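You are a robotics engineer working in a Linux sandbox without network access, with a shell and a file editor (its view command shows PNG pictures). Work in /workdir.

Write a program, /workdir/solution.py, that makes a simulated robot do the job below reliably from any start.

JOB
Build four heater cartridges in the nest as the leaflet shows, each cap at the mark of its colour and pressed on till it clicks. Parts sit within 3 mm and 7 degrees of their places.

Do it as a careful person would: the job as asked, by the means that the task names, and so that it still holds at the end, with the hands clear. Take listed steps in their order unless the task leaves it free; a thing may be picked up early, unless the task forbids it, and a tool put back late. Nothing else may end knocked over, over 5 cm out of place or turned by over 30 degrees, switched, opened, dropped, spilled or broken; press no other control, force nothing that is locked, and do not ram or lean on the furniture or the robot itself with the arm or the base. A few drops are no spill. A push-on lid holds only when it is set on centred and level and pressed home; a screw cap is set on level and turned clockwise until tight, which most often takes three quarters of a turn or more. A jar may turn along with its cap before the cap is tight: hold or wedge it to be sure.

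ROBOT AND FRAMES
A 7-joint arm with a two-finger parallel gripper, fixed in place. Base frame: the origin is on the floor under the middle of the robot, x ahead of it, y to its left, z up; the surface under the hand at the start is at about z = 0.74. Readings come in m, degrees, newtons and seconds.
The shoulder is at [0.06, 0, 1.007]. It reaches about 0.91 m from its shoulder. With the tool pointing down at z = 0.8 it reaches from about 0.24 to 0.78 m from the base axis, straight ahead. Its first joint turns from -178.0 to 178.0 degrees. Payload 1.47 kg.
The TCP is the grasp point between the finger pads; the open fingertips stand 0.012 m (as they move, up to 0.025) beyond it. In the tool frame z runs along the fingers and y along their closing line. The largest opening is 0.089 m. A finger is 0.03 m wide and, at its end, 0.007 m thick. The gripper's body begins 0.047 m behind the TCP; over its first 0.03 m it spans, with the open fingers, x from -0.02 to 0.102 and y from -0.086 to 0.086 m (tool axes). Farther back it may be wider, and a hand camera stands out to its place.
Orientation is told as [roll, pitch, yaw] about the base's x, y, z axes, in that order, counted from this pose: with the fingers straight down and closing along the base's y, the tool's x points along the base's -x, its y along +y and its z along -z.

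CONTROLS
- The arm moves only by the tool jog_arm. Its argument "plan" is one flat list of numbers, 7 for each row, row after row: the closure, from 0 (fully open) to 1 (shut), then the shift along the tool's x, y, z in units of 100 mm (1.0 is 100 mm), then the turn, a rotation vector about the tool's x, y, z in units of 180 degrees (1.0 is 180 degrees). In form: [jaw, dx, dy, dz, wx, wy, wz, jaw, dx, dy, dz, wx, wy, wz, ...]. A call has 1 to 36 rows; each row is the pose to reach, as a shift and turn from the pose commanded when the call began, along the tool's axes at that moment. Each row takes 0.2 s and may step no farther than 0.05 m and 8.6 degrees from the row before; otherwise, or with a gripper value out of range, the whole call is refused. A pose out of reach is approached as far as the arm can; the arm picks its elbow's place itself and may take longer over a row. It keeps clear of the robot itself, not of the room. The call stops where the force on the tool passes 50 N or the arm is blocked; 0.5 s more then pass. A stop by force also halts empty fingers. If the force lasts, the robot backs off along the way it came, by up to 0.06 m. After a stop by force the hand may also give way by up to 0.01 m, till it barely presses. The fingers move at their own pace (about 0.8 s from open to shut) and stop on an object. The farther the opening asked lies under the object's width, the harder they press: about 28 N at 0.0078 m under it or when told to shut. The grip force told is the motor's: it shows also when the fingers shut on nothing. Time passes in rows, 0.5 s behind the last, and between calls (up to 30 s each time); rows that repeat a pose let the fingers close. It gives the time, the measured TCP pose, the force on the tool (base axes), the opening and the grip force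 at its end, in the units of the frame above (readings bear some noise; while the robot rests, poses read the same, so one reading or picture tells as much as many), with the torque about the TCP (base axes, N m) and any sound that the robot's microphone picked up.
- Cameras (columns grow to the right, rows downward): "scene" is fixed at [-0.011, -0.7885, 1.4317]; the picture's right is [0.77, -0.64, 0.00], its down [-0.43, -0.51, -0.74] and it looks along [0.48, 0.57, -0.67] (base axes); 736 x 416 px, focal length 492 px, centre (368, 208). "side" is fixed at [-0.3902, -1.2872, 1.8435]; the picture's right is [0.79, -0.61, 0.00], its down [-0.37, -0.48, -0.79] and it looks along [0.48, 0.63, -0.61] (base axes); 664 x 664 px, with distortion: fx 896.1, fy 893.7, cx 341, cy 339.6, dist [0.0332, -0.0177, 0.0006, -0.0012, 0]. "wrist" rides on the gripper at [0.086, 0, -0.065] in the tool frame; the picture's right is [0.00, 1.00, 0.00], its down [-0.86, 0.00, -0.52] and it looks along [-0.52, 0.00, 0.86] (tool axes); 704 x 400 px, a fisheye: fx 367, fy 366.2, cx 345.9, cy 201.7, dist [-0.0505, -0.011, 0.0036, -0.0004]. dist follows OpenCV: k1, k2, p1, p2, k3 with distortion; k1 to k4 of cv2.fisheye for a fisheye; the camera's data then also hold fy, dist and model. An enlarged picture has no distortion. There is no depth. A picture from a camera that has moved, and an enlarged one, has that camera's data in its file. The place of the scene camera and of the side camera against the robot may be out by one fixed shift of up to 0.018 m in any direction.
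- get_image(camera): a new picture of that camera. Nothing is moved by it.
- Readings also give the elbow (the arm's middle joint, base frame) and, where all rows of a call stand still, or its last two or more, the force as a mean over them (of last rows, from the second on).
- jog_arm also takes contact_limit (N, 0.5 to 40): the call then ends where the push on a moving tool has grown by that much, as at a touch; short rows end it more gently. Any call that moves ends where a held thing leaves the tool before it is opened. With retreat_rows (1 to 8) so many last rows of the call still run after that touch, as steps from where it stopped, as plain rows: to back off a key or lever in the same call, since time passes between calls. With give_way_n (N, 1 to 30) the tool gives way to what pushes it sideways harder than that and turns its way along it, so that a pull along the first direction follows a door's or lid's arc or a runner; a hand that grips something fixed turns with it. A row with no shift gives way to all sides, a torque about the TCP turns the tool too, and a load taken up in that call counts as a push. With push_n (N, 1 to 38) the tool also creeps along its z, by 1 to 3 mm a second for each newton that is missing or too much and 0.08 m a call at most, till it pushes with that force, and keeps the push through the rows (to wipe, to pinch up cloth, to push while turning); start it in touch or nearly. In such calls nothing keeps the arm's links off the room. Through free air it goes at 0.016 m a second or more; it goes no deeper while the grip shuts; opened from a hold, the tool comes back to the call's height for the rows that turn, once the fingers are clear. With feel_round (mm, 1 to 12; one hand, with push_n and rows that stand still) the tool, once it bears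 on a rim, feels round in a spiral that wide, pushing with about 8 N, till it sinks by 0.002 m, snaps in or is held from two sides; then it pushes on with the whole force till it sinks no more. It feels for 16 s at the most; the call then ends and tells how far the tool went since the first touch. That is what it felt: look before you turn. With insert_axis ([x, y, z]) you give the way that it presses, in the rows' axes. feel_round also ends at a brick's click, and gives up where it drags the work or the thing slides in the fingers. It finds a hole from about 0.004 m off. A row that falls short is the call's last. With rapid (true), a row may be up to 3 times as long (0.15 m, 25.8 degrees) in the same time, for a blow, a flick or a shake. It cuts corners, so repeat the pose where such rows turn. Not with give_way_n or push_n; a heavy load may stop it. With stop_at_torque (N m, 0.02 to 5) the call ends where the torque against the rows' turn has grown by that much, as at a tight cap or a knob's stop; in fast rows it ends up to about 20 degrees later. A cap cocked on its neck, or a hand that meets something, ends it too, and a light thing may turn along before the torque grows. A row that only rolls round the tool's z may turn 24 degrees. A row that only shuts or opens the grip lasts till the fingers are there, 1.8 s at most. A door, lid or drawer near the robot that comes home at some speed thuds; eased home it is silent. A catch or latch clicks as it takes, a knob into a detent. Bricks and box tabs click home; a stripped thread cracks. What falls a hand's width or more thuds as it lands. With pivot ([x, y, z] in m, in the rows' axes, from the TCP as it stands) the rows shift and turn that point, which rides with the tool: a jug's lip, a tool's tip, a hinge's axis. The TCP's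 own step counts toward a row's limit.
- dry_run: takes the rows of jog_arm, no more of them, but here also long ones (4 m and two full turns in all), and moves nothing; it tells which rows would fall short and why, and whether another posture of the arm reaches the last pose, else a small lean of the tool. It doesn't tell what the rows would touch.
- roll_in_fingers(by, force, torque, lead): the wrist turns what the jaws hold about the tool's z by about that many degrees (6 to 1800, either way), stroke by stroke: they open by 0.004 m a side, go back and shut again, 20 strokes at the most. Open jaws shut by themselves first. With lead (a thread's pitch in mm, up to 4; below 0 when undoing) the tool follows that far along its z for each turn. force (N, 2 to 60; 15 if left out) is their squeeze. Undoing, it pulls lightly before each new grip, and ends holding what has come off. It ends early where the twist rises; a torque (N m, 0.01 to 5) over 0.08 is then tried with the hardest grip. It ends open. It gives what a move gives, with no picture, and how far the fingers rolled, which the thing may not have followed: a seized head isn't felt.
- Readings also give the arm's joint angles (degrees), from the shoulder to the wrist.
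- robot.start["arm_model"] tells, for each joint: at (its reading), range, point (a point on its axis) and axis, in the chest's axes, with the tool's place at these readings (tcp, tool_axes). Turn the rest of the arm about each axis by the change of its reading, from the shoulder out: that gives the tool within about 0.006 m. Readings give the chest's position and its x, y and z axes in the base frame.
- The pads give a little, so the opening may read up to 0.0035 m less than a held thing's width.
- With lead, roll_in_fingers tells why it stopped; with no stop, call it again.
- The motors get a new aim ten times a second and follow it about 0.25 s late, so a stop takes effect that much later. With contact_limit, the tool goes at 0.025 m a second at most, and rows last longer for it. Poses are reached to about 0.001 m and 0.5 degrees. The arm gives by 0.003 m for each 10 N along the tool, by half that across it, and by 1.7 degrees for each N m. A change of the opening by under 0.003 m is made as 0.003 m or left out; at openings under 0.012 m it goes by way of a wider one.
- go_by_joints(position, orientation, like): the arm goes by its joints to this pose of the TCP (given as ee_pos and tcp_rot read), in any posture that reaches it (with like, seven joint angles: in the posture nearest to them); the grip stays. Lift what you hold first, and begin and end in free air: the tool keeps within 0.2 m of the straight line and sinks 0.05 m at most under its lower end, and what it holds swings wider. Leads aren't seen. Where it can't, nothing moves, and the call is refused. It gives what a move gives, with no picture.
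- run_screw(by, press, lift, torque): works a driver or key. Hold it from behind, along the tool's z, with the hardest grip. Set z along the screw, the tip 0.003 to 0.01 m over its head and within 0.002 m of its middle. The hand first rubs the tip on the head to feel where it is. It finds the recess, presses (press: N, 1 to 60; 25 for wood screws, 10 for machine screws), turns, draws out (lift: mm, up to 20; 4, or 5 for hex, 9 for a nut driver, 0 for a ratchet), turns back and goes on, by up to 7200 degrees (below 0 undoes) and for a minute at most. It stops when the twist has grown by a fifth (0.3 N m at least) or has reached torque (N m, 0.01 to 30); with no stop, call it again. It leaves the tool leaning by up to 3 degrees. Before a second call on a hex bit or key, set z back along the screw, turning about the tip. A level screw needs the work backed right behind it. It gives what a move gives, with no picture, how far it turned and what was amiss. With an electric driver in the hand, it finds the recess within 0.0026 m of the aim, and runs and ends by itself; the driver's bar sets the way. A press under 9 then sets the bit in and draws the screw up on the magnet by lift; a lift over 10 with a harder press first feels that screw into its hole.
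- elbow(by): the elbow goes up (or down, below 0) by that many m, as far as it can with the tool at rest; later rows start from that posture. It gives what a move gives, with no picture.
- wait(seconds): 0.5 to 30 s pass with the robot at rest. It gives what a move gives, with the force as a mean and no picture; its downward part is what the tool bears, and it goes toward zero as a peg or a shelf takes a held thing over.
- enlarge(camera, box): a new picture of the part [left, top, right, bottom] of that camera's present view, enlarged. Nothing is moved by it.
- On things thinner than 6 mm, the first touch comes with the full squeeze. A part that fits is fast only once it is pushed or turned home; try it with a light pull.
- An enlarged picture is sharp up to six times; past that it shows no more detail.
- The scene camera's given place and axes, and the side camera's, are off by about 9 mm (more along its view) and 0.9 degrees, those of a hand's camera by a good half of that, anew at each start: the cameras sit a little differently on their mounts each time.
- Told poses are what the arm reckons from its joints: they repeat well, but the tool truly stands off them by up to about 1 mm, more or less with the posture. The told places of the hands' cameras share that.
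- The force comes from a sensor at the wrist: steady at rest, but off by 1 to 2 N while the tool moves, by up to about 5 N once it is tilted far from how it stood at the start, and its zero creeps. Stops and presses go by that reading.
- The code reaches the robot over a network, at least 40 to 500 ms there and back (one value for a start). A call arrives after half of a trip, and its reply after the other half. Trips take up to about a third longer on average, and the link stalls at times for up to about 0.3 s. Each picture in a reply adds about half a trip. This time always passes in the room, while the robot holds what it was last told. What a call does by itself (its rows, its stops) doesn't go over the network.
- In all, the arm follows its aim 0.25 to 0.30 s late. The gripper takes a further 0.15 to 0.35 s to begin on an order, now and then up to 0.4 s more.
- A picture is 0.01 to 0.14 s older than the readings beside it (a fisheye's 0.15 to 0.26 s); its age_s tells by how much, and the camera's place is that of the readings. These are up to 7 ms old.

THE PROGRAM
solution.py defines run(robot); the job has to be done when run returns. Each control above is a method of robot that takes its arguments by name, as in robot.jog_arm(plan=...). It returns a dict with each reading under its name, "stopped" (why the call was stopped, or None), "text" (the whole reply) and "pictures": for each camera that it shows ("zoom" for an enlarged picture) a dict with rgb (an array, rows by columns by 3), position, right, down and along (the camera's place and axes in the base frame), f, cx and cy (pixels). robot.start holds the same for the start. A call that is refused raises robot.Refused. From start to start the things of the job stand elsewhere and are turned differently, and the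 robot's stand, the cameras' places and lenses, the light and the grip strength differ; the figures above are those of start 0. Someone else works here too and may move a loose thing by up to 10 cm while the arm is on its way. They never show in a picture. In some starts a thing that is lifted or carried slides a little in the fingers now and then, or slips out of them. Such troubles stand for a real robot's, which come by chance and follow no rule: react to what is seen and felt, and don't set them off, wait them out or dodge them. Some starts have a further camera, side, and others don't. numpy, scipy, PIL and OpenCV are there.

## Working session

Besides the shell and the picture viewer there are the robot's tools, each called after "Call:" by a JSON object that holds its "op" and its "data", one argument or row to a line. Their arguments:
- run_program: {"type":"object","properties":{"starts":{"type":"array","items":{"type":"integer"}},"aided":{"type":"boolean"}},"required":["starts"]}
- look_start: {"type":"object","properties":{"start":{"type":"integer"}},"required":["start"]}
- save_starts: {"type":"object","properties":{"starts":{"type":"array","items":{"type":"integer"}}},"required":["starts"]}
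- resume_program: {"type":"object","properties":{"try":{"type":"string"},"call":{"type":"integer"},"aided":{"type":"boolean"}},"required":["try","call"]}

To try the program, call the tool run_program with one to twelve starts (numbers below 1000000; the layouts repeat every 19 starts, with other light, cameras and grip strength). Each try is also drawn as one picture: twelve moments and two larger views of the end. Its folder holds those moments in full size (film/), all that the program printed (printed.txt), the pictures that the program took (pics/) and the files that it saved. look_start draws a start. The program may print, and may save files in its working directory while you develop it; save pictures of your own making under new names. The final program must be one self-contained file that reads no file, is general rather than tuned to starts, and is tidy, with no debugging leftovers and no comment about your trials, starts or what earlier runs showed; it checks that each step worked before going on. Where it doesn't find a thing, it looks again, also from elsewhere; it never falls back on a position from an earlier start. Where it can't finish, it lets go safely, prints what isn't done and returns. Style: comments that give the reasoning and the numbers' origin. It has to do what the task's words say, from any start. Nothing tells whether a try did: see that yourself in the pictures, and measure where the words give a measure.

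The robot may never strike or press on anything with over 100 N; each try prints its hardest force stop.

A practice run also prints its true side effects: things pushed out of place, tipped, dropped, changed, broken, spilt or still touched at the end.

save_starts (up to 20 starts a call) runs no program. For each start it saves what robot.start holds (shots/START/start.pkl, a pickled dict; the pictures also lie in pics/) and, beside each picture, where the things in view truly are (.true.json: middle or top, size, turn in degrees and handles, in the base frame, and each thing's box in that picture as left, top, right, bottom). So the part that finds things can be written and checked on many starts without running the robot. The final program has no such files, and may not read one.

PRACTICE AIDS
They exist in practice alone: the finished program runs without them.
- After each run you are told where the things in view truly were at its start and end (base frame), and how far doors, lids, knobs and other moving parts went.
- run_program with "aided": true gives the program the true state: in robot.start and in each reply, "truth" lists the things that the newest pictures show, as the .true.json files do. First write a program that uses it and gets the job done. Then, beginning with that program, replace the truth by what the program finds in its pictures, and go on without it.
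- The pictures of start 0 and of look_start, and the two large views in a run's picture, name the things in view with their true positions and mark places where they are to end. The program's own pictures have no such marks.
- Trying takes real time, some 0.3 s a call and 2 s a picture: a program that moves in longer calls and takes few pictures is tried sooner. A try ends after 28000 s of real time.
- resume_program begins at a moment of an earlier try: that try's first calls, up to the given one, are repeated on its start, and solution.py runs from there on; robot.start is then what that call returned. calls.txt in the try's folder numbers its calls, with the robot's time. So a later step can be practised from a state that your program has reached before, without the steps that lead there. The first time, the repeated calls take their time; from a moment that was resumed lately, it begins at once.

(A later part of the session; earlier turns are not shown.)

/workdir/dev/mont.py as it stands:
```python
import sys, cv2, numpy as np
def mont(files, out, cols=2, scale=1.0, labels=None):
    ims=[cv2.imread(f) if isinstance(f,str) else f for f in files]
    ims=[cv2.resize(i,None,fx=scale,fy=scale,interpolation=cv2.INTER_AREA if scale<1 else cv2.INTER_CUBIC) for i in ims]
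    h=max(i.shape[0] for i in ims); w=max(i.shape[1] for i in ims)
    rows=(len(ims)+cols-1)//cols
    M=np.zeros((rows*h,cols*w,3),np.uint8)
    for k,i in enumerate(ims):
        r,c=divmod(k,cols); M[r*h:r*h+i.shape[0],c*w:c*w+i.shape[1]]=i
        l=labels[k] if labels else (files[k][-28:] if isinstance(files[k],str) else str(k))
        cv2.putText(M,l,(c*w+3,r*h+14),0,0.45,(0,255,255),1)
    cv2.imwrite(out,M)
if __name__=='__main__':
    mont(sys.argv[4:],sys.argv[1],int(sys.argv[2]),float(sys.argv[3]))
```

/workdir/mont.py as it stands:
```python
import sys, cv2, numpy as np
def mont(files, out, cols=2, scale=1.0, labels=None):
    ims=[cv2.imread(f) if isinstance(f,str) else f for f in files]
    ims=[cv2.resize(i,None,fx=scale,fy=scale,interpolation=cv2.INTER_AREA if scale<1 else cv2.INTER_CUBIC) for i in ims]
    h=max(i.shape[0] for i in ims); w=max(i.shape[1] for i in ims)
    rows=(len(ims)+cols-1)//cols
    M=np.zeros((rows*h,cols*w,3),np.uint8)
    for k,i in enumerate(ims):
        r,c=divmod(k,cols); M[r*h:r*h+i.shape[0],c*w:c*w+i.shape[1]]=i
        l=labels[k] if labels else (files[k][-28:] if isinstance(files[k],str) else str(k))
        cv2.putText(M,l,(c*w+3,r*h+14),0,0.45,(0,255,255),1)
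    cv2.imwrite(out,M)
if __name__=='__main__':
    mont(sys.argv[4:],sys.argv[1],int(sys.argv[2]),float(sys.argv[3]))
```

```bash
cd /workdir && cat dev/p5_bench.py dev/p6_plan.py
```

```text
# ---------------------------------------------------------------------------
# The bench as seen from above: what stands how high, and where the parts lie
# ---------------------------------------------------------------------------
CELL = 2 * MM


def disc(radius):
    size = 2 * round(radius / CELL) + 1
    return cv2.getStructuringElement(cv2.MORPH_ELLIPSE, (size, size))


def tidy(mask, operation, radius):
    return cv2.morphologyEx(mask.astype(np.uint8), operation, disc(radius)) > 0


def log_colours(view):
    return np.log(cv2.GaussianBlur(view.rgb, (0, 0), 1).astype(np.float32) + 8)


def surface_kinds(view, mat_colour):
    """For each pixel: bench mat, blue tray, dark grey, pale. Colours count against
    the mat's, which takes out the light's strength and cast."""
    red, green, blue = np.moveaxis(log_colours(view) - mat_colour, -1, 0)
    tray = (blue - green > 0.25) | ((blue > 0.42) & (red - blue < 0.12))
    mat = (np.abs(red - green) < 0.17) & (np.abs(blue - green) < 0.12) & (green < 0.4) & (green > -0.8)
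    grey = ~mat & (green < 0.05) & (red - blue < 0.75)
    pale = (red > 0.55) & (red - blue > 0.12) & (red - blue < 0.8)
    return np.dstack([tidy(mat, cv2.MORPH_OPEN, 2 * CELL), tray, grey, pale]).astype(np.float32)


class Survey:
    """A map of the bench round the nest, made from a few wide pictures."""

    def __init__(self, views, nest):
        self.views, self.nest = views, nest
        self.grid = level_grid(nest.point(0.04, 0.03, 0), nest.along, (0.62, 0.4), CELL)
        along, back = ((self.grid - nest.middle) @ direction for direction in (nest.along, nest.back))
        near = level_grid(nest.point(0, 0, 0), nest.along, (0.15, 0.15), 5 * MM)
        mat_colour = np.median(np.vstack([view.sample(near, log_colours(view))[view.shows(near)]
                                          for view in views]), axis=0)
        self.layers = [np.dstack([surface_kinds(view, mat_colour), view.busy()]) for view in views]
        self.levels = {}
        mat, blue, grey, pale, _ = self.level(0)
        # What stands up hides the mat behind it in some views, so a few sights of it are enough.
        self.mat = mat > 0.12
        self.trays = np.zeros(mat.shape, np.uint8)
        for outline in cv2.findContours(tidy(blue > 0.55, cv2.MORPH_OPEN, 3 * MM).astype(np.uint8),
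                                        cv2.RETR_EXTERNAL, cv2.CHAIN_APPROX_SIMPLE)[0]:
            if cv2.contourArea(cv2.convexHull(outline)) * CELL ** 2 > 0.015:
                cv2.fillConvexPoly(self.trays, cv2.convexHull(outline), 1)
        self.trays = self.trays > 0
        # Anything wider than a part: the floor before the bench, a dark bar as high as
        # the nest, and behind them the cardboard boxes and the pale leaflet.
        others = tidy(~self.mat & ~self.trays, cv2.MORPH_OPEN, 12 * MM)
        self.floor = others & (back < -0.1)
        self.tall = tidy(others & (back > 0.07) & (grey < 0.5), cv2.MORPH_OPEN, 12 * MM)
        self.tall = ndimage.binary_fill_holes(tidy(self.tall, cv2.MORPH_CLOSE, 20 * MM))
        # The leaflet leans back: 0.26 m up within 0.08 m.
        leaflet = cv2.dilate(np.minimum(0.02 + 3.3 * CELL * np.cumsum(self.tall, 0), 0.27), np.ones((1, 21)))
        in_nest = (np.abs(along) < NEST_HALF_LENGTH) & (back > NEST_FRONT) & (back < NEST_BACK)
        bar = tidy(others & (grey > 0.5), cv2.MORPH_OPEN, 12 * MM)
        bar = cv2.dilate(bar.astype(np.uint8), np.ones((9, 9))) & ~self.mat & ~self.trays & ~self.floor
        self.heights = np.select(
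            [self.tall & (ndimage.uniform_filter(pale * self.tall, 41) > 0.6 * ndimage.uniform_filter(1.0 * self.tall, 41)), self.tall, in_nest | (bar > 0), tidy(self.trays, cv2.MORPH_ERODE, 20 * MM),
             self.trays, (np.abs(along) < NEST_HALF_LENGTH + 22 * MM) & (np.abs(back + 6 * MM) < 14 * MM)],
            [leaflet, 0.12, NEST_HEIGHT, TRAY_FLOOR, TRAY_RIM, NEST_TABS],
            0).astype(np.float32) + nest.bench

    def level(self, height):
        """The share of the views that show each kind of surface at this height, and how busy it is."""
        step = round(height / (6 * MM))
        if step not in self.levels:
            grid = (self.grid + step * 6 * MM * UP)[::2, ::2]
            total, count = 0, 1e-3
            for view, layers in zip(self.views, self.layers):
                shown = (view.shows(grid) & (unit_vector(view.eye - grid)[..., 2] > 0.6))[..., None]
                total, count = total + shown * view.sample(grid, layers), count + shown
            rows, columns = np.indices(self.grid.shape[:2], np.float32) / 2
            self.levels[step] = np.moveaxis(cv2.remap((total / count).astype(np.float32), columns, rows,
                                                      cv2.INTER_LINEAR, borderMode=cv2.BORDER_REPLICATE), -1, 0)
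        return self.levels[step]

    def cells(self, points):
        """Rows and columns of the map under these points."""
        offset = (points - self.grid[0, 0]) / CELL
        return tuple(np.clip(np.rint(offset @ direction).astype(int), 0, size - 1)
                     for direction, size in zip((self.nest.back, self.nest.along), self.heights.shape))

    def spots(self, height, upright):
        """Places at this height where edges of many directions meet in all views, as at a small part."""
        mat, blue, grey, _, busy = self.level(height)
        room = ~self.tall & ~self.floor & (ndimage.minimum_filter(self.heights, 9) < self.nest.bench + height)
        if not upright:
            # A lying part takes many more trials, so only what differs from its ground is tried.
            room &= tidy(mat + blue * self.trays + grey * (self.heights > self.nest.bench + 0.02) < 0.45,
                         cv2.MORPH_DILATE, 4 * MM)
        busy = busy * room
        return self.grid[(busy == ndimage.maximum_filter(busy, 13)) & (busy > 0.025)] + height * UP

    def best_views(self, point):
        """The three nearest views that show all round the point."""
        around = point + 25 * MM * np.array([X, -X, Y, -Y])
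        views = [view for view in self.views if view.shows(around).all()]
        return sorted(views, key=lambda view: np.linalg.norm(view.eye - point))[:3]

    def rests(self, shape, pose):
        """Whether a part in this pose would lie on something, neither in it nor in the air."""
        points, radii = shape.spine(pose.p, pose.axis)
        undersides = points[:, 2] - radii * np.linalg.norm(pose.axis[:2])
        lowest, highest = (extreme(self.heights, 7)[self.cells(points)]
                           for extreme in (ndimage.minimum_filter, ndimage.maximum_filter))
        return (undersides - lowest).min() > -6 * MM and (undersides - highest).min() < 6 * MM

    def find(self, shape, rises, floors, taken, most, strict=True):
        """The poses of a shape at about these elevations that the views agree on best."""
        rough = []
        for rise, floor in itertools.product(rises, floors):
            upright = abs(rise) == 90
            axes = [np.sign(rise) * UP] if upright else [heading(a, rise) for a in range(0, 360, 15)]
            for spot in self.spots(floor + shape.over_lowest(rise), upright):
                views = self.best_views(spot)
                if len(views) > 1 and not any(part.covers(spot) for part in taken):
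                    guesses = [Pose(spot, axis) for axis in axes]
                    starts = search(shape, views[:2], guesses, (X, Y), 16 * MM, 2.5 * MM, keep=2 - upright)
                    rough += [(start, views, upright) for start in starts]
        found = []
        for start, views, upright in sorted(rough, key=lambda trial: -trial[0].fit)[:most]:
            pose = best_fit(shape, views, [start], tipping=not upright, reach=3 * MM)
            if pose.fit > (0.3 if strict else 0.24) and self.rests(shape, pose):
                found.append(Part(shape, pose, cap_colour(views[0], pose) if shape is CAP else ""))
        distinct = []
        for part in sorted(found, key=lambda part: -part.pose.fit):
            if not any(other.covers(part.pose.p) for other in distinct + taken):
                distinct.append(part)
        return distinct


@dataclass(eq=False)
class Part:
    shape: Shape
    pose: Pose
    colour: str = ""

    def covers(self, point):
        points, radii = self.shape.spine(self.pose.p, self.pose.axis)
        return bool(np.any(apart(points, point) < radii + 6 * MM))


def cap_colour(view, pose):
    """By the hue of the cap's body, halfway between its hole and its edge as the camera sees it."""
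    side = unit_vector(np.cross(pose.axis, view.eye - pose.p))
    points = np.array([[pose.p - depth * MM * pose.axis + aside * MM * side
                        for depth in (2, 4, 6) for aside in (-12, -11, -10, 10, 11, 12)]])
    colour = np.median(view.sample(points), axis=1, keepdims=True).astype(np.uint8)
    hue = cv2.cvtColor(colour, cv2.COLOR_RGB2HSV)[0, 0, 0]
    return min(HUES, key=lambda name: hue_distance(hue, name))


# ---------------------------------------------------------------------------
# Choosing how to hold a part, and from where to take and to bring it
# ---------------------------------------------------------------------------
@lru_cache(maxsize=64)
def hand_points(gap):
    """Points on the fingers, and on the rest of the hand, in the tool frame.

    The fingers thicken from their 7 mm ends; knuckles, housing and camera follow the task's figures.
    """
    tip = fingertip(gap)
    fingers = [(x, side * (gap / 2 + share * (7 * MM + back / 4)), tip - back)
               for x in np.linspace(-FINGER_HALF_WIDTH, FINGER_HALF_WIDTH, 7) for side in (-1, 1)
               for share, back in ((0, 0), (1, 0), (1, 0.012), (1, 0.025), (1, 0.04))]
    knuckles = 0.05 + 0.4 * gap
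    slabs = (((-0.017, 0.017), gap / 2 + 0.03, tip - 0.055), ((-0.02, 0.02), knuckles, -0.045),
             ((0.02, 0.104), 0.045, -0.047), ((0.104, 0.104), 0.045, -0.085),
             ((-0.03, 0.03), 0.052, -0.085), ((-0.04, 0.04), 0.052, -0.11))
    body = [(x, y, z) for xs, half, z in slabs for x in np.linspace(*xs, 2 + int((xs[1] - xs[0]) / 0.02))
            for y in np.linspace(-half, half, 2 + int(half / 0.008))]
    wrist = [0.045 * heading(a) + z * UP for a in range(0, 360, 20) for z in (-0.14, -0.17, -0.2, -0.24, -0.28)]
    return np.array(fingers), np.array(body + wrist)


class Room:
    """The survey's heights with the parts drawn in, to tell how crowded a pose of the hand is."""
    # (clearance, cost of having less): the fingers are set to a millimetre, the body is only known roughly.
    FINGER_MARGINS = ((2 * MM, np.inf), (4 * MM, 1.0), (6 * MM, 0.3))
    BODY_MARGINS = ((6 * MM, np.inf), (12 * MM, 1.0), (20 * MM, 0.4))

    def __init__(self, survey, parts):
        self.survey = survey
        tops = np.zeros_like(survey.heights)
        discs = [(point[2] + radius * np.linalg.norm(part.pose.axis[:2]), radius, *survey.cells(point))
                 for part in parts for point, radius in zip(*part.shape.spine(part.pose.p, part.pose.axis))]
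        for top, radius, row, column in sorted(discs):
            cv2.circle(tops, (int(column), int(row)), round(radius / CELL), float(top), -1)
        self.heights = np.maximum(survey.heights, tops)
        self.ceiling = self.heights[~survey.tall].max()
        self.grown = {margin: cv2.dilate(self.heights, disc(margin))
                      for margin, _ in self.FINGER_MARGINS + self.BODY_MARGINS}

    def crowding(self, points, margins):
        """A cost for each set of points (sets by points by 3)."""
        cells, cost = self.survey.cells(points), np.zeros(len(points))
        for margin, price in margins:
            # Heights are known better than outlines, so a little over half the margin does from above.
            cost[(points[..., 2] - 0.6 * margin < self.grown[margin][cells]).any(1)] += price
        return cost

    def hand_crowding(self, p, R, gap):
        return sum(self.crowding(p[:, None] + points @ R.transpose(0, 2, 1), margins)
                   for points, margins in zip(hand_points(gap), (self.FINGER_MARGINS, self.BODY_MARGINS)))

    def free_spots(self, shoulder, count=5):
        """Flat, empty places within easy reach, the roomiest first."""
        survey = self.survey
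        flat = cv2.morphologyEx(self.heights, cv2.MORPH_GRADIENT, np.ones((3, 3))) < 1 * MM
        flat &= (survey.mat | survey.trays) & (self.heights < survey.nest.bench + 2 * TRAY_FLOOR)
        room = np.minimum(CELL * ndimage.distance_transform_edt(flat), 0.08)
        room -= np.maximum(0, np.abs(apart(survey.grid, shoulder) - 0.48) - 0.06) / 3
        spots = []
        for _ in range(count):
            cell = np.unravel_index(np.argmax(room), room.shape)
            spots.append(at_height(survey.grid[cell], self.heights[cell]))
            room[apart(survey.grid, spots[-1]) < 0.07] -= 0.03
        return spots


@dataclass
class Hold:
    """A part's mark and axis in the tool frame, and the openings that go with that."""
    p: np.ndarray
    axis: np.ndarray
    width: float
    opening: float
    cost: float = 0.0

    @property
    def tilt(self):
        return np.degrees(np.arctan2(self.axis[0], -self.axis[2]))

    def tool_poses(self, pose):
        """The tool's poses that have the part in this pose: all turns about its axis, fingers not upward."""
        frames = [np.column_stack([*across(axis), axis]) for axis in (pose.axis, self.axis)]
        R = frames[0] @ Rotation.from_euler("z", np.arange(0, 360, 10), degrees=True).as_matrix() @ frames[1].T
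        R = R[R[:, 2, 2] < 0.1]
        return pose.p - R @ self.p, R

    def tool_pose_near(self, pose, R):
        """The tool's pose that has the part in this pose, turned as little as can be from R."""
        now = R @ self.axis
        R = turn(np.cross(now, pose.axis) + 1e-12, angle_between(now, pose.axis)) @ R
        return pose.p - R @ self.p, R


def rim_holds(shape, tilt, askew=0):
    """Holds across the axis, with the part's top tilted from the wrist toward the camera.

    Less deep, off the fingers' middle or less wide open costs more, but fits a tighter spot.
    """
    place, depth, width = np.array(shape.grip) * MM
    axis = -heading(-tilt, askew)[[1, 2, 0]]
    return [Hold(np.array([aside, 0, fingertip(width) - share * depth]) + (shape.below - place) * axis, axis, width,
                 (width if tilt == 0 else 2 * shape.radius) + play + 0.2 * abs(askew) * MM,
                 2 * (1 - share) + 0.06 * abs(aside) / MM + 0.4 * (play < 10 * MM))
            for share in (1, 0.75, 0.5) for aside in np.array([0, -4, 4, -8, 8]) * MM for play in (12 * MM, 6 * MM)]


def face_holds(side):
    """A unit pinched by the two faces of its 8.7 mm disc, clear above the square shank's 6.4 mm
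    corners. It serves beside a wall and at full stretch, but only to lay the unit elsewhere."""
    return [Hold(np.array([aside, 0, fingertip(8.7 * MM) + 7.5 * MM]), side * Y, 8.7 * MM, 19 * MM,
                 0.8 + 0.06 * abs(aside) / MM) for aside in np.array([0, -6, 6]) * MM]


def way_out(R):
    """Upward in the plane of the pads, so that the fingers slide off a part without pushing it."""
    return unit_vector(UP - R[2, 1] * R[:, 1])


def seated_pose(shape, bore):
    return Pose(bore + shape.seat * MM * UP, UP)


def release_height(shape, hold, R, bore):
    """How low the mark can be brought: to its seat, or till the fingers are 1.5 mm over the shell's rim."""
    rim = bore[2] + (SHELL.seat * MM if shape in (WICK, UNIT) else 0)
    fingers = (hand_points(hold.width)[0] - hold.p) @ R[2]
    return max(bore[2] + shape.seat * MM, rim + 1.5 * MM - fingers.min())


@dataclass
class Reach:
    """A pose of the tool with a hold, and what it costs in strain and crowding."""
    cost: float
    hold: Hold = None
    p: np.ndarray = None
    R: np.ndarray = None


class Planner:
    """Finds the cheapest way to get a part from where it lies into its bore."""
    DETOUR = 3.0        # the cost of laying a part down and taking it anew

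    def __init__(self, model, room):
        self.model, self.room = model, room

    def strain(self, p, R):
        """Of the worse of the pose and the one above it from which it is approached."""
        above = np.maximum(self.room.ceiling + 0.06 - p[:, 2], 0.04)[:, None] * UP
        _, strain, wrist = self.model.solve(np.r_[p, p + above], np.r_[R, R])
        # The wrist is about 60 mm in radius and must pass over things as high as the nest.
        strain[wrist[:, 2] < self.room.survey.nest.bench + 0.11] = np.inf
        return strain.reshape(2, -1).max(0)

    def cheapest(self, groups):
        """The best of each group of reaches, once the arm's strain is counted in."""
        groups = [[reach for reach in group if reach.cost < np.inf] for group in groups]
        reaches = [reach for group in groups for reach in group]
        if reaches:
            strains = self.strain(np.array([r.p for r in reaches]), np.array([r.R for r in reaches]))
            for reach, strain in zip(reaches, strains):
                reach.cost += strain
        return [min(group, key=lambda reach: reach.cost, default=Reach(np.inf)) for group in groups]

    def reaches(self, holds, pose):
        """For each turn of the tool about the part's axis, the hold of these that fits best."""
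        table = []
        for hold in holds:
            p, R = hold.tool_poses(pose)
            costs = hold.cost + self.room.hand_crowding(p, R, hold.opening) + 2.5 * (1 + R[:, 2, 2]) ** 2
            table.append([Reach(cost, hold, *tool) for cost, *tool in zip(costs, p, R)])
        return [min(column, key=lambda reach: reach.cost) for column in zip(*table)]

    def insertions(self, shape, hold, bore):
        _, R = hold.tool_poses(seated_pose(shape, bore))
        if not len(R):
            return []
        lowest = Pose(at_height(bore, release_height(shape, hold, R[0], bore)), UP)
        return self.reaches([replace(hold, cost=0, opening=hold.width + 10 * MM)], lowest)

    def picks(self, families, pose):
        return [pick for pick in self.cheapest(self.reaches(holds, pose) for holds in families) if pick.cost < np.inf]

    def plan(self, part, bore):
        """How to take the part, and the reach that lays it down first if that is needed."""
        shape = part.shape
        if part.pose.axis[2] > 0.99:
            plain, = self.cheapest([self.reaches(rim_holds(shape, 0), part.pose)])
            if plain.cost < self.DETOUR:
                return plain, None
        tilts = range(-180, 180, 10)
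        picks = self.picks([rim_holds(shape, tilt) for tilt in tilts]
                           + ([face_holds(1), face_holds(-1)] if shape is UNIT else []), part.pose)
        # Friction holds a part that is taken 12 degrees askew, well enough to lay it elsewhere.
        picks = picks or self.picks([rim_holds(shape, tilt, askew) for tilt in tilts for askew in (-12, 12)], part.pose)
        if not picks:
            raise Trouble(f"there is no room or reach to take the {shape.name}")
        rim_picks = [pick for pick in picks if pick.hold.axis[1] == 0 and -35 < pick.hold.tilt < 95]
        insertions = self.cheapest(self.insertions(shape, pick.hold, bore) for pick in rim_picks)
        options = [(pick.cost + insertion.cost, pick, None) for pick, insertion in zip(rim_picks, insertions)]
        if min((option[0] for option in options), default=np.inf) > self.DETOUR + 2:
            for pick in sorted(picks, key=lambda pick: pick.cost)[:3 if part.pose.axis[2] > -0.7 else None]:
                laying = self.laying(shape, pick.hold)
                options.append((pick.cost + laying.cost + self.DETOUR, pick, laying))
        cost, pick, laying = min(options, key=lambda option: option[0])
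        if cost == np.inf:
            raise Trouble(f"no hold on the {shape.name} leads to its place")
        return pick, laying

    def laying(self, shape, hold):
        """The reach that lays a held part on a free spot, turned so that a good hold is then open."""
        rise = shape.rise % 90
        poses = [Pose(spot + shape.over_lowest(rise) * UP, heading(direction, rise))
                 for spot in self.room.free_spots(self.model.shoulder) for direction in range(0, 360, 30)]
        now = self.cheapest(self.reaches([replace(hold, cost=0)], Pose(pose.p + 2 * MM * UP, pose.axis))
                            for pose in poses)
        then = self.cheapest(self.reaches(rim_holds(shape, 60)[::4], pose) for pose in poses)
        return min((replace(a, cost=a.cost + b.cost) for a, b in zip(now, then)), key=lambda reach: reach.cost)
```

```bash
cd /workdir && cat dev/p7_build.py dev/debug.py dev/lab.py
```

```text
# ---------------------------------------------------------------------------
# The work itself
# ---------------------------------------------------------------------------
class Eyes:
    """The wrist camera."""

    def __init__(self, robot, arm):
        self.robot, self.arm = robot, arm
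        self.lens = robot.start["pictures"]["wrist"]
        self.mount_error = np.zeros(6)

    def view(self, picture):
        view = View(picture, self.mount_error, self.arm.gap)
        self.arm.agree_with(view)
        return view

    def wide(self):
        return self.view(self.robot.get_image(camera="wrist")["pictures"]["wrist"])

    def close_up(self, parts, margin):
        """An enlarged picture that takes in these parts and a margin round them."""
        right, down, along = (self.arm.R @ CAMERA_AXES).T
        now = View(dict(self.lens, position=self.arm.p + self.arm.R @ CAMERA_AT, right=right, down=down, along=along),
                   self.mount_error, self.arm.gap)
        points, radii = (np.concatenate(values) for values in
                         zip(*(part.shape.spine(part.pose.p, part.pose.axis) for part in parts)))
        pixels = now.project(points + (radii + margin)[:, None] * np.array([right, -right, down, -down])[:, None])
        low, high = pixels.min((0, 1)), pixels.max((0, 1))
        size = np.array(self.lens["rgb"].shape[1::-1])
        half = np.clip((high - low).max(), 60, size[1] - 2) / 2
        middle = np.clip((low + high) / 2, half, size - half)
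        box = [*(middle - half).tolist(), *(middle + half).tolist()]
        return self.view(self.robot.enlarge(camera="wrist", box=box)["pictures"]["zoom"])


class Builder:
    OVERVIEW = 0.30         # the TCP's height over the bench at which the hand clears the leaflet
    HOVER = 35 * MM         # from a grip back to where the part is looked at
    GOOD_FIT = 0.42         # in close-ups true parts fit by 0.55 to 0.98, wrong poses by under 0.35
    ATTEMPTS = 7

    def __init__(self, robot):
        self.arm = Arm(robot)
        self.eyes = Eyes(robot, self.arm)
        self.nest = self.survey = None
        self.stacks = {}        # the parts that are built in, for each colour
        self.loose = []         # the parts that were seen lying about
        self.misled = []        # what looked like a part from afar, but was none

    # ----- getting about -----

    def room(self, without=()):
        built = [part for stack in self.stacks.values() for part in stack]
        return Room(self.survey, [part for part in self.loose + built if part not in without])

    def planner(self, without=()):
        return Planner(self.arm.model, self.room(without))

    def overview(self, target):
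        """The tool's pose high over the bench with the camera looking at a point from above."""
        shoulder = self.arm.model.shoulder
        distance, direction = apart(target, shoulder), azimuth(target - shoulder)
        camera = np.clip(distance, 0.40, 0.66)
        # With a lean of 31 degrees the camera looks straight down, from 0.04 m beyond the TCP.
        lean = 31 + np.degrees(np.arctan2(distance - camera, 0.5))
        return (at_height(shoulder + (camera - 0.04) * heading(direction), BENCH + self.OVERVIEW),
                hand_facing(direction, lean))

    def swing(self, p, R):
        q, strain, _ = self.arm.model.solve(p[None], R[None])
        self.expect_free(self.arm.swing(p, R, q[0]))

    def expect_free(self, stopped):
        if stopped and "left the tool" not in stopped:
            raise Trouble(f"the arm was stopped on its way: {stopped}")

    def travel(self, p, R, hold=None, shape=None):
        """Up, across and down to a pose in free air; with a hold, the part comes along."""
        arm, room = self.arm, self.room()
        points = np.vstack(hand_points(round(arm.gap, 3)))
        if hold:
            spine, radii = shape.spine(hold.p, hold.axis)
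            points = np.vstack([points, *(spine + radii[:, None] * side for side in (X, -X, UP, -UP))])

        def raised(p, R):
            return at_height(p, max(p[2], room.ceiling + 15 * MM - (points @ R[2]).min()))

        def path_is_clear(q):
            ps, Rs = arm.joint_path(q)
            return room.crowding(ps[:-1, None] + points @ Rs[:-1].transpose(0, 2, 1), Room.BODY_MARGINS).max() < 1

        def go(step):
            self.expect_free(step)
            if hold:
                self.expect_held(shape, hold)

        if raised(arm.p, arm.R)[2] > arm.p[2] + 2 * MM:
            go(arm.move(raised(arm.p, arm.R)))
        top = raised(p, R)
        q = arm.model.solve(top[None], R[None])[0][0]
        if np.abs(q - arm.joints).max() < 0.3:
            go(arm.follow([(top, R), (p, R)]))
            return
        for lift in (0, 0.04, 0.08):
            top = raised(p, R) + lift * UP
            (q,), (strain,), _ = arm.model.solve(top[None], R[None])
            if strain < np.inf and path_is_clear(q):
                break
        else:
            top = raised(p, R)
            between = unit_vector(at_height(arm.p + p - 2 * arm.model.shoulder, 0))
            go(self.swing(at_height(arm.model.shoulder + 0.42 * between, BENCH + 0.24), hand_facing(azimuth(between))))
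        go(self.swing(top, R))
        if np.linalg.norm(arm.p - p) > 1.5 * MM:
            go(arm.move(p, R))
        if np.linalg.norm(arm.p - p) > 4 * MM or angle_between(arm.R[:, 2], R[:, 2]) > 3:
            raise Trouble("the arm did not get to where it was sent")

    def expect_held(self, shape, hold):
        if self.arm.grip_force < 1.5 or self.arm.gap < hold.width - 5 * MM:
            raise Trouble(f"the {shape.name} is not in the fingers")

    # ----- finding things -----

    def find_the_nest(self):
        """Looks round for the nest, surveys the bench and calibrates the camera."""
        shoulder = self.arm.model.shoulder
        for distance, direction in itertools.product((0.45, 0.65), (15, -25, 55, -65, 95, -105)):
            self.swing(*self.overview(shoulder + distance * heading(direction)))
            self.nest = find_nest(self.eyes.wide())
            if self.nest:
                break
        else:
            raise Trouble("the nest is nowhere to be seen")
        self.stacks = {colour: [] for colour in self.nest.bores}
        # Turning and leaning the hand about the marks tells the camera's shift from its tilt.
        marks, views = np.mean(list(self.nest.marks.values()), axis=0), []
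        for facing, lean, distance in ((0, 25, 0.27), (-60, 0, 0.21), (-120, 20, 0.25), (-50, -15, 0.27),
                                       (0, 0, 0.20), (50, 25, 0.21), (120, 0, 0.23), (65, -10, 0.28)):
            R = hand_facing(azimuth(self.nest.back) + facing, lean)
            self.swing(marks - R @ (CAMERA_AT + distance * CAMERA_AXES[:, 2]), R)
            views.append(self.eyes.wide())
        self.expect_free(self.arm.move(at_height(self.arm.p, BENCH + self.OVERVIEW)))
        from_above = self.look_over_bench()
        self.eyes.mount_error, self.nest = calibrate(views + from_above, self.nest)
        self.take_stock(from_above)

    def look_over_bench(self, shift=0.0):
        views = []
        for along, back in ((-0.17, 0.08), (-0.38, -0.02), (-0.2, -0.08), (0.04, -0.08), (0.27, -0.1),
                            (0.48, -0.07), (0.48, 0.16), (0.3, 0.16), (0.08, 0.12)):
            pose = self.overview(self.nest.point(along + shift, back - abs(shift) / 2, 0))
            (self.travel if self.survey else self.swing)(*pose)
            views.append(self.eyes.wide())
        return views

    def missing(self, shape):
        return [colour for colour, stack in self.stacks.items() if len(stack) <= STEPS.index(shape)]

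    def take_stock(self, views, odd=None):
        """Maps the bench and lists the parts still needed; the shape odd is sought in any pose."""
        self.survey, self.loose = Survey(views, self.nest), []
        built = [part for stack in self.stacks.values() for part in stack]
        for shape in (CAP, SHELL, WICK, CONTACT, UNIT):
            if self.missing(shape):
                found = self.survey.find(shape, [shape.rise], [TRAY_FLOOR / 2], self.loose + self.misled, 24)
                self.loose += [part for part in found if not any(apart(part.pose.p, other.pose.p) < 20 * MM for other in built)
                               and part.pose.fit > 0.55 * found[0].pose.fit][:len(self.missing(shape))]
        if odd:
            rises = (-90, -20, 0, 20, 40, 60, 90) if odd is UNIT else (-90, -20, 0, 90)
            self.loose += self.survey.find(odd, rises, [TRAY_FLOOR / 2], self.loose + self.misled, 40, False)[:5]

    def inspect(self, part):
        """Measures a part that lies about from two sides; tells whether it is one."""
        shape, views = part.shape, []
        sideways = np.cross(UP, unit_vector(at_height(part.pose.p - self.arm.model.shoulder, 0)))
        for side in (0.09, -0.09):
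            self.travel(*self.overview(part.pose.p + side * sideways))
            views.append(self.eyes.close_up([part], 30 * MM))
        starts = search(shape, views, [part.pose], (X, Y, UP), 6 * MM, 1.5 * MM)
        pose = best_fit(shape, views, starts, reach=2 * MM)
        if pose.fit < 0.55:
            guesses = [Pose(at_height(part.pose.p, self.nest.bench + 2 * MM + shape.over_lowest(rise)), heading(a, rise))
                       for rise in range(-90, 91, 15) for a in range(0, 360, 12 if abs(rise) < 90 else 360)]
            starts = search(shape, views, guesses, (X, Y), 30 * MM, 3 * MM, keep=10)
            pose = max(pose, best_fit(shape, views, starts, reach=4 * MM), key=lambda pose: pose.fit)
        trace("inspect", shape, views, pose) #DEV
        if pose.fit < self.GOOD_FIT:
            return False
        part.pose = pose
        if shape is CAP:
            part.colour = cap_colour(views[0], pose)
        return True

    def choose(self, shape, colour):
        """A part for this bore, with the plan for it. If none is in sight, looks anew from other places."""
        problem = f"no {colour + ' ' if shape is CAP else ''}{shape.name} is to be seen"
        for look in range(4):
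            if look:
                self.take_stock(self.look_over_bench((0, 0.06, -0.06)[look - 1]), shape if look > 1 else None)
            for part in [part for part in self.loose if part.shape is shape and part.colour in ("", colour)]:
                ready = part.pose.axis[2] > 0.99 and part.pose.fit > self.GOOD_FIT
                if not ready and not self.inspect(part):
                    self.loose.remove(part)
                    self.misled.append(part)
                elif part.colour in ("", colour):
                    try:
                        return part, *self.planner([part] + self.stacks[colour]).plan(part, self.nest.bores[colour])
                    except Trouble as trouble:
                        problem = str(trouble)
        raise GiveUp(problem)

    # ----- handling -----

    def pick(self, part, reach):
        """Looks at the part from just above, takes it and lifts it free."""
        arm, shape, hold = self.arm, part.shape, reach.hold
        upright = part.pose.axis[2] > 0.99
        arm.set_opening(hold.opening)
        self.travel(reach.p + self.HOVER * way_out(reach.R), reach.R)
        view = self.eyes.close_up([part], 10 * MM)
        starts = search(shape, [view], [part.pose], (X, Y), 8 * MM)
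        # Two views gave a lying part's height and slope better than this one can.
        pose = best_fit(shape, [view], starts, (X, Y, UP) if upright else (X, Y), tipping=False)
        trace("pick", shape, [view], pose) #DEV
        self.loose.remove(part)
        if pose.fit < self.GOOD_FIT or (shape is CAP and cap_colour(view, pose) != part.colour):
            self.loose.append(part)
            raise Trouble(f"the {shape.name} is no longer where it was seen")
        p, R = hold.tool_pose_near(pose, reach.R)
        self.expect_free(arm.move(p + 0.6 * self.HOVER * way_out(R), R))
        if arm.move(p, R, contact_limit=5) and np.linalg.norm(arm.p - p) > 2 * MM:
            raise Trouble(f"the fingers met something {np.linalg.norm(arm.p - p) / MM:.0f} mm short of the {shape.name}")
        arm.set_opening(max(hold.width - shape.squeeze * MM, 0))
        self.expect_held(shape, hold)
        self.expect_free(arm.move(p + self.HOVER * way_out(R), R))
        self.expect_held(shape, hold)

    def let_go(self, hold):
        self.arm.set_opening(hold.width + 10 * MM)
        self.arm.move(self.arm.p + self.HOVER * way_out(self.arm.R))

    def lay_down(self, part, reach):
        hold = reach.hold
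        self.travel(reach.p + 15 * MM * UP, reach.R, hold, part.shape)
        self.arm.move(reach.p - 2 * MM * UP, reach.R, contact_limit=3)
        self.loose.insert(0, Part(part.shape, Pose(self.arm.p + self.arm.R @ hold.p, self.arm.R @ hold.axis), part.colour))
        self.let_go(hold)

    def see_held(self, shape, hold, view):
        """The hold as it truly is. Between flat pads a part can only slide and swivel."""
        R = view.tool_R
        told = Pose(view.tool_p + R @ hold.p, R @ hold.axis)
        swivel = np.cross(told.axis, R[:, 1])
        starts = search(shape, [view], [told], (R[:, 0], R[:, 2]), 4 * MM, keep=2)
        pose = best_fit(shape, [view], starts, tipping=False)
        swivelled = refine(shape, [view], pose, (X, Y, UP), [swivel])
        if swivelled.fit < 0.6:
            guesses = [Pose(told.p, turn(R[:, 1], angle) @ told.axis) for angle in range(-48, 49, 4)]
            for start in search(shape, [view], guesses, (R[:, 0], R[:, 2]), 18 * MM, 1.2 * MM, keep=5):
                other = refine(shape, [view], start, (X, Y, UP), [np.cross(start.axis, R[:, 1])])
                swivelled = max(swivelled, other, key=lambda pose: pose.fit)
        if swivelled.fit > pose.fit + 0.02:
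            pose = swivelled
        trace("held", shape, [view], pose) #DEV
        if pose.fit < 0.8 * self.GOOD_FIT:
            return None
        return replace(hold, p=(pose.p - view.tool_p) @ R, axis=pose.axis @ R)

    def see_target(self, shape, colour, view):
        """The point that the part's axis must go through. Seen in the same picture as the
        part, the arm's own error of up to a millimetre drops out."""
        bore, stack = self.nest.bores[colour], self.stacks[colour]
        guide = Part(BORE, Pose(bore, UP)) if shape is SHELL else stack[0 if shape in (WICK, UNIT) else -1]
        pose = refine(guide.shape, [view], guide.pose, (X, Y), reach=1 * MM)
        trace("target", guide.shape, [view], pose) #DEV
        if pose.fit < self.GOOD_FIT or apart(pose.p, guide.pose.p) > 2.5 * MM:
            pose = guide.pose
        return pose.p + (WIRE_END * pose.axis if shape is CONTACT else 0)

    def insert(self, shape, hold, colour):
        """Brings the held part over its bore, lines it up by sight and lowers it by feel."""
        arm, bore, stack = self.arm, self.nest.bores[colour], self.stacks[colour]
        top = bore[2] + (0, SHELL.seat * MM, SHELL.seat * MM, WIRE_TOP, WIRE_TOP)[len(stack)]
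        over = Pose(at_height(bore, top + 12 * MM + shape.below), UP)
        nudges = iter(np.array([(0, 0), (0, 0), (1, 0), (-1, 0), (0, 1), (0, -1), (2, 0), (-2, 0)]) * 0.7 * MM)
        planned = None
        for _ in range(14):
            if planned is None or abs(hold.tilt - planned.hold.tilt) > 6:
                planner = self.planner(stack)
                planned, = planner.cheapest([planner.insertions(shape, hold, bore)])
                if planned.cost == np.inf or not -40 < hold.tilt < 100:
                    raise Trouble(f"the {shape.name} has swivelled too far in the fingers")
            self.travel(*hold.tool_pose_near(over, planned.R), hold, shape)
            mouth = Part(BORE, Pose(at_height(bore, min(top, bore[2] + 40 * MM)), UP))
            view = self.eyes.close_up([Part(shape, over), mouth], 8 * MM)
            seen = self.see_held(shape, hold, view)
            if not seen:
                raise Trouble(f"the {shape.name} is not to be made out in the fingers")
            slid = np.linalg.norm(seen.p - hold.p) > 4 * MM or angle_between(seen.axis, hold.axis) > 4
            hold = seen
            if slid:
                continue
            nudge = next(nudges, None)
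            if nudge is None:
                break
            facing = unit_vector(at_height(np.cross(arm.R[:, 1], UP), 0))
            target = self.see_target(shape, colour, view) + nudge @ [facing, arm.R[:, 1]]
            p, R = hold.tool_pose_near(Pose(at_height(target, over.p[2] - 6 * MM), UP), arm.R)
            self.expect_free(arm.move(p, R))
            lowest = release_height(shape, hold, R, bore)
            on_seat = lowest < bore[2] + (shape.seat + 1) * MM
            bottom = p - (over.p[2] - 6 * MM - lowest + 2 * MM * on_seat) * UP
            stopped = arm.move(bottom, R, contact_limit=4 if shape in (UNIT, CONTACT) else 7)
            short = (arm.p + arm.R @ hold.p)[2] - lowest
            print(f"    lowered: short {short / MM:.1f} aim-bore {((target - bore)[:2] / MM).round(1)} err {((arm.p - bottom)[:2] / MM).round(1)} f {arm.force} {(stopped or '')[:40]} {arm.sounds}") #DEV
            self.expect_held(shape, hold)
            if short < (CAP_PROUD if shape is CAP else 3 * MM):
                self.let_go(hold)
                return
            self.expect_free(arm.move(p, R))
        raise Trouble(f"the {shape.name} does not go in")

    def see_seated(self, shape, colour):
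        """Looks into the bore; gives the part's pose if it is there, seated or standing proud."""
        seat = seated_pose(shape, self.nest.bores[colour])
        R = hand_facing(azimuth(self.nest.back))
        self.travel(at_height(seat.p - 0.03 * self.nest.back, self.nest.bench + 0.15), R)
        view = self.eyes.close_up([Part(shape, seat)], 12 * MM)
        starts = search(shape, [view], [Pose(seat.p + 15 * MM * UP, UP)], [UP], 18 * MM, 0.7 * MM)
        pose = best_fit(shape, [view], starts, (X, Y), tipping=False, reach=1 * MM)
        pose = best_fit(shape, [view], [pose], tipping=shape is UNIT, reach=0.7 * MM)
        trace("seated", shape, [view], pose, f"off {((pose.p - seat.p) / MM).round(1)}") #DEV
        return pose if pose.fit > self.GOOD_FIT and apart(pose.p, seat.p) < 3 * MM else None

    def press_cap(self, colour, cap):
        """Presses on both sides of the brass contact with the fingertips, harder and harder, till it clicks."""
        arm, R = self.arm, hand_facing(azimuth(self.nest.back))
        arm.set_opening(19 * MM)
        touch = cap.p + fingertip(19 * MM) * UP
        self.travel(touch + 10 * MM * UP, R)
        unloaded = arm.force
        arm.move(touch - 6 * MM * UP, R, contact_limit=3)
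        start, pressed = arm.p, np.zeros(3)
        for _ in range(16):
            force = arm.force - unloaded
            print(f"    press {force.round(1)} {((arm.p - start) / MM).round(1)} {arm.sounds}") #DEV
            if arm.sounds or force[2] > 44:
                break
            # The arm gives about 0.4 mm for each N, and strays sideways as it does; that is taken back.
            step = at_height(start - arm.p + 0.1 * MM * force, -np.clip(0.3 * (48 - force[2]), 0.8, 2.5) * MM)
            pressed += step
            if arm.move(arm.p + step):
                break
        arm.move(arm.p - pressed)
        arm.move(start + 15 * MM * UP, R)
        return bool(arm.sounds)

    def fit_part(self, shape, colour):
        """One part from where it lies into its place."""
        part, pick, laying = self.choose(shape, colour)
        print(f"{shape.name} {colour}: at {part.pose.p.round(4)} {part.pose.axis.round(2)} fit {part.pose.fit:.2f} tilt {pick.hold.tilt:.0f} {(pick.hold.p / MM).round()} cost {pick.cost:.1f} {'lay %.1f' % laying.cost if laying else ''}") #DEV
        self.pick(part, pick)
        if laying:
            self.lay_down(part, laying)
            return
        self.arm.sounds.clear()
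        self.insert(shape, pick.hold, colour)
        pose = self.see_seated(shape, colour)
        if pose and shape is CAP and not self.arm.sounds:
            if not self.press_cap(colour, pose):
                raise GiveUp(f"the {colour} cap did not click")
            pose = self.see_seated(shape, colour)
        if not pose:
            raise Trouble(f"the {shape.name} is not in its place")
        seat = seated_pose(shape, self.nest.bores[colour])
        if pose.p[2] > seat.p[2] + 3 * MM:
            raise GiveUp(f"the {shape.name} stands {(pose.p[2] - seat.p[2]) / MM:.0f} mm proud")
        self.stacks[colour].append(Part(shape, Pose(seat.p, pose.axis)))

    def build(self):
        self.find_the_nest()
        for shape in STEPS:
            # From the right: a unit goes in with the hand on its side, over the shells still empty.
            for colour in reversed(self.nest.bores):
                for attempt in range(self.ATTEMPTS):
                    try:
                        self.fit_part(shape, colour)
                    except Trouble as trouble:
                        print(f"{colour} {shape.name}: {trouble}; looking again")
                        self.arm.set_opening(self.arm.gap + 12 * MM)
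                        self.take_stock(self.look_over_bench())
                    if colour not in self.missing(shape):
                        break
                else:
                    raise GiveUp(f"the {colour} {shape.name} is not in after {self.ATTEMPTS} attempts")


def run(robot):
    builder = Builder(robot)
    try:
        builder.build()
        print("All four cartridges are built.")
    except (Trouble, GiveUp) as trouble:
        print(f"Not done: {trouble}")
    builder.arm.move(at_height(builder.arm.p, BENCH + 0.25))


# ---- development only ----
import pickle, time, os, traceback
np.set_printoptions(suppress=True, linewidth=200, legacy='1.25')
_SH = []; _N = [0]; _T = [0]
def trace(tag, shape, views, pose, extra=''):
    _N[0] += 1
    v = views[0]
    hand = f" hand {((pose.p - v.tool_p) @ v.tool_R / MM).round(1)}" if tag == 'held' else ''
    print(f"  #{_N[0]} t{_T[0]:.0f} {tag} {shape.name} fit {pose.fit:.2f} p {pose.p.round(4)} off-vertical {angle_between(pose.axis, UP):.1f}{hand} {extra}")
    _SH.append(('fit', dict(n=_N[0], tag=tag, shape=shape.name, p=pose.p, axis=pose.axis, fit=pose.fit, views=[w.index for w in views]), None))
_view = Eyes.view
def _view2(self, picture):
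    v = _view(self, picture); v.index = len(_SH)
    kind = 'zoom' if picture.get('model') != 'fisheye' else _KIND[0]
    _SH.append((kind, dict(picture, rgb=cv2.imencode('.png', picture['rgb'])[1], err=self.mount_error), self.arm.gap)); return v
Eyes.view = _view2
_KIND = ['find']
_fn = find_nest
def find_nest(view):
    n = _fn(view)
    if n: _KIND[0] = 'cal'
    return n
_lob = Builder.look_over_bench
def _lob2(self, *a):
    _KIND[0] = 'survey'; return _lob(self, *a)
Builder.look_over_bench = _lob2
_ts = Builder.take_stock
def _ts2(self, *a):
    t = time.time(); _ts(self, *a)
    print('stock', [(sh.name, [round(p.pose.fit, 2) for p in self.loose if p.shape is sh]) for sh in STEPS], f'{time.time() - t:.0f}s nest {self.nest.middle.round(4)} err {(self.eyes.mount_error * 1e3).round(1)}')
Builder.take_stock = _ts2
_read = Arm.read
def _read2(self, reply):
    _T[0] = reply['t']
    if reply.get('heard'): print('    heard', reply['heard'], reply['t'])
    if reply['stopped'] and 'as much as was asked' not in reply['stopped']: print('    STOP', reply['t'], reply['stopped'][:200])
    return _read(self, reply)
Arm.read = _read2
_follow = Arm.follow
def _follow2(self, corners, **k):
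    if isinstance(corners, zip): print('    go_by_joints refused')
    return _follow(self, corners, **k)
Arm.follow = _follow2
_run = run
def run(robot):
    import io, contextlib, sys
    log = open('log.txt', 'w'); t = time.time(); err = None
    try:
        with contextlib.redirect_stdout(log): _run(robot)
    except Exception:
        err = traceback.format_exc(); log.write(err)
    finally:
        log.close(); pickle.dump(_SH, open('shots.pkl', 'wb'))
    L = [l.rstrip()[:150] for l in open('log.txt') if 'looking again' in l or 'Not done' in l or 'All four' in l or 'refused' in l]
    print('\n'.join(L[-6:]), f'[{time.time() - t:.0f}s]')
    if err: print(err[-700:])
import pickle,json,glob,time,sys,os
for n in sorted(glob.glob('/workdir/dev/p[0-9]_*.py')): exec(compile(open(n).read(),n,'exec'))
from mont import mont
np.set_printoptions(suppress=True,linewidth=170,precision=4,legacy='1.25')
def truth(st): return json.load(open(f'/workdir/shots/{st%19}/pics/000_side.true.json'))['things']
def load(run):
    S=pickle.load(open(f'/workdir/runs/{run}/shots.pkl','rb')); V=[(t,View(p,np.zeros(6),g)) for t,p,g in S]
    nest=find_nest([v for t,v in V if t=='find'][-1]); err,nest=calibrate([v for t,v in V if t in('cal','survey')][:17],nest)
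    for t,v in V: v.correct(err)
    return V,nest
def draw(shape,v,pose,im=None,col=(0,0,255),edges=True):
    if im is None:
        im=v.rgb[...,::-1].copy()
        if edges:
            v.edges(1); e=np.linalg.norm(v.edge_maps['thin'],axis=2); im=np.maximum(im,(e*200).astype(np.uint8)[...,None]*np.array([1,1,0],np.uint8))
    o=Outline(shape,v,pose.p,pose.axis,1e-3); uv=v.project(pose.p+o.local@o.frames(pose.p[None],pose.axis[None])[0])
    for u in uv: cv2.circle(im,(int(u[0]*16),int(u[1]*16)),26 if o.scale>2500 else 8,col,-1,cv2.LINE_AA,4)
    return im
```

Call:
{"op": "run_program", "data": {
  "starts": [0]
}}

```text
start 0: the program ran to its end; ended at 669 s after 410 calls; force stops 0; side effects: none; picture: runs/011_start0/film.png
truly, at the start (base frame, m): large shell middle [0.473, 0.223, 0.775], turned -97.0 degrees; large wick middle [0.397, 0.232, 0.766], turned -97.0 degrees; large unit middle [0.435, -0.156, 0.75], turned -172.0 degrees; brass contact middle [0.359, -0.436, 0.75], turned -90.0 degrees; large shell middle [0.47, 0.169, 0.775], turned -97.0 degrees; large wick middle [0.387, 0.179, 0.766], turned -97.0 degrees; large unit middle [0.375, -0.304, 0.75], turned -101.0 degrees; brass contact middle [0.351, -0.49, 0.75], turned -90.0 degrees; large shell middle [0.456, 0.116, 0.775], turned -97.0 degrees; large wick middle [0.378, 0.126, 0.766], turned -97.0 degrees; large unit middle [0.408, -0.235, 0.75], turned 43.0 degrees; brass contact middle [0.355, -0.544, 0.75], turned -90.0 degrees; large shell middle [0.455, 0.062, 0.775], turned -97.0 degrees; large wick middle [0.378, 0.072, 0.766], turned -97.0 degrees; large unit middle [0.561, -0.306, 0.75], turned 179.0 degrees; brass contact middle [0.356, -0.598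, 0.75], turned -90.0 degrees
truly, at the end (base frame, m): large shell middle [0.493, -0.093, 0.777], turned -137.0 degrees; large wick middle [0.466, -0.249, 0.792], turned -80.0 degrees; large unit middle [0.435, -0.156, 0.75], turned -172.0 degrees; brass contact middle [0.359, -0.436, 0.75], turned -90.0 degrees; large shell middle [0.493, -0.209, 0.777], turned -156.0 degrees; large wick middle [0.432, -0.219, 0.764], turned 95.0 degrees; large unit middle [0.375, -0.304, 0.75], turned -101.0 degrees; brass contact middle [0.351, -0.49, 0.75], turned -90.0 degrees; large shell middle [0.493, -0.151, 0.777], turned -137.0 degrees; large wick middle [0.484, -0.261, 0.821], turned -136.0 degrees; large unit middle [0.408, -0.235, 0.75], turned 43.0 degrees; brass contact middle [0.355, -0.544, 0.75], turned -90.0 degrees; large shell middle [0.493, -0.267, 0.777], turned -136.0 degrees; large wick middle [0.378, 0.072, 0.766], turned -97.0 degrees; large unit middle [0.563, -0.306, 0.75], turned 179.0 degrees; brass contact middle [0.356, -0.598, 0.75], turned -90.0 degrees
blue wick: the wick is not in the fingers; looking again
    go_by_joints refused
    go_by_joints refused
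blue wick: the wick is not in the fingers; looking again
    go_by_joints refused
Not done: the blue wick is not in after 7 attempts [584s]
```

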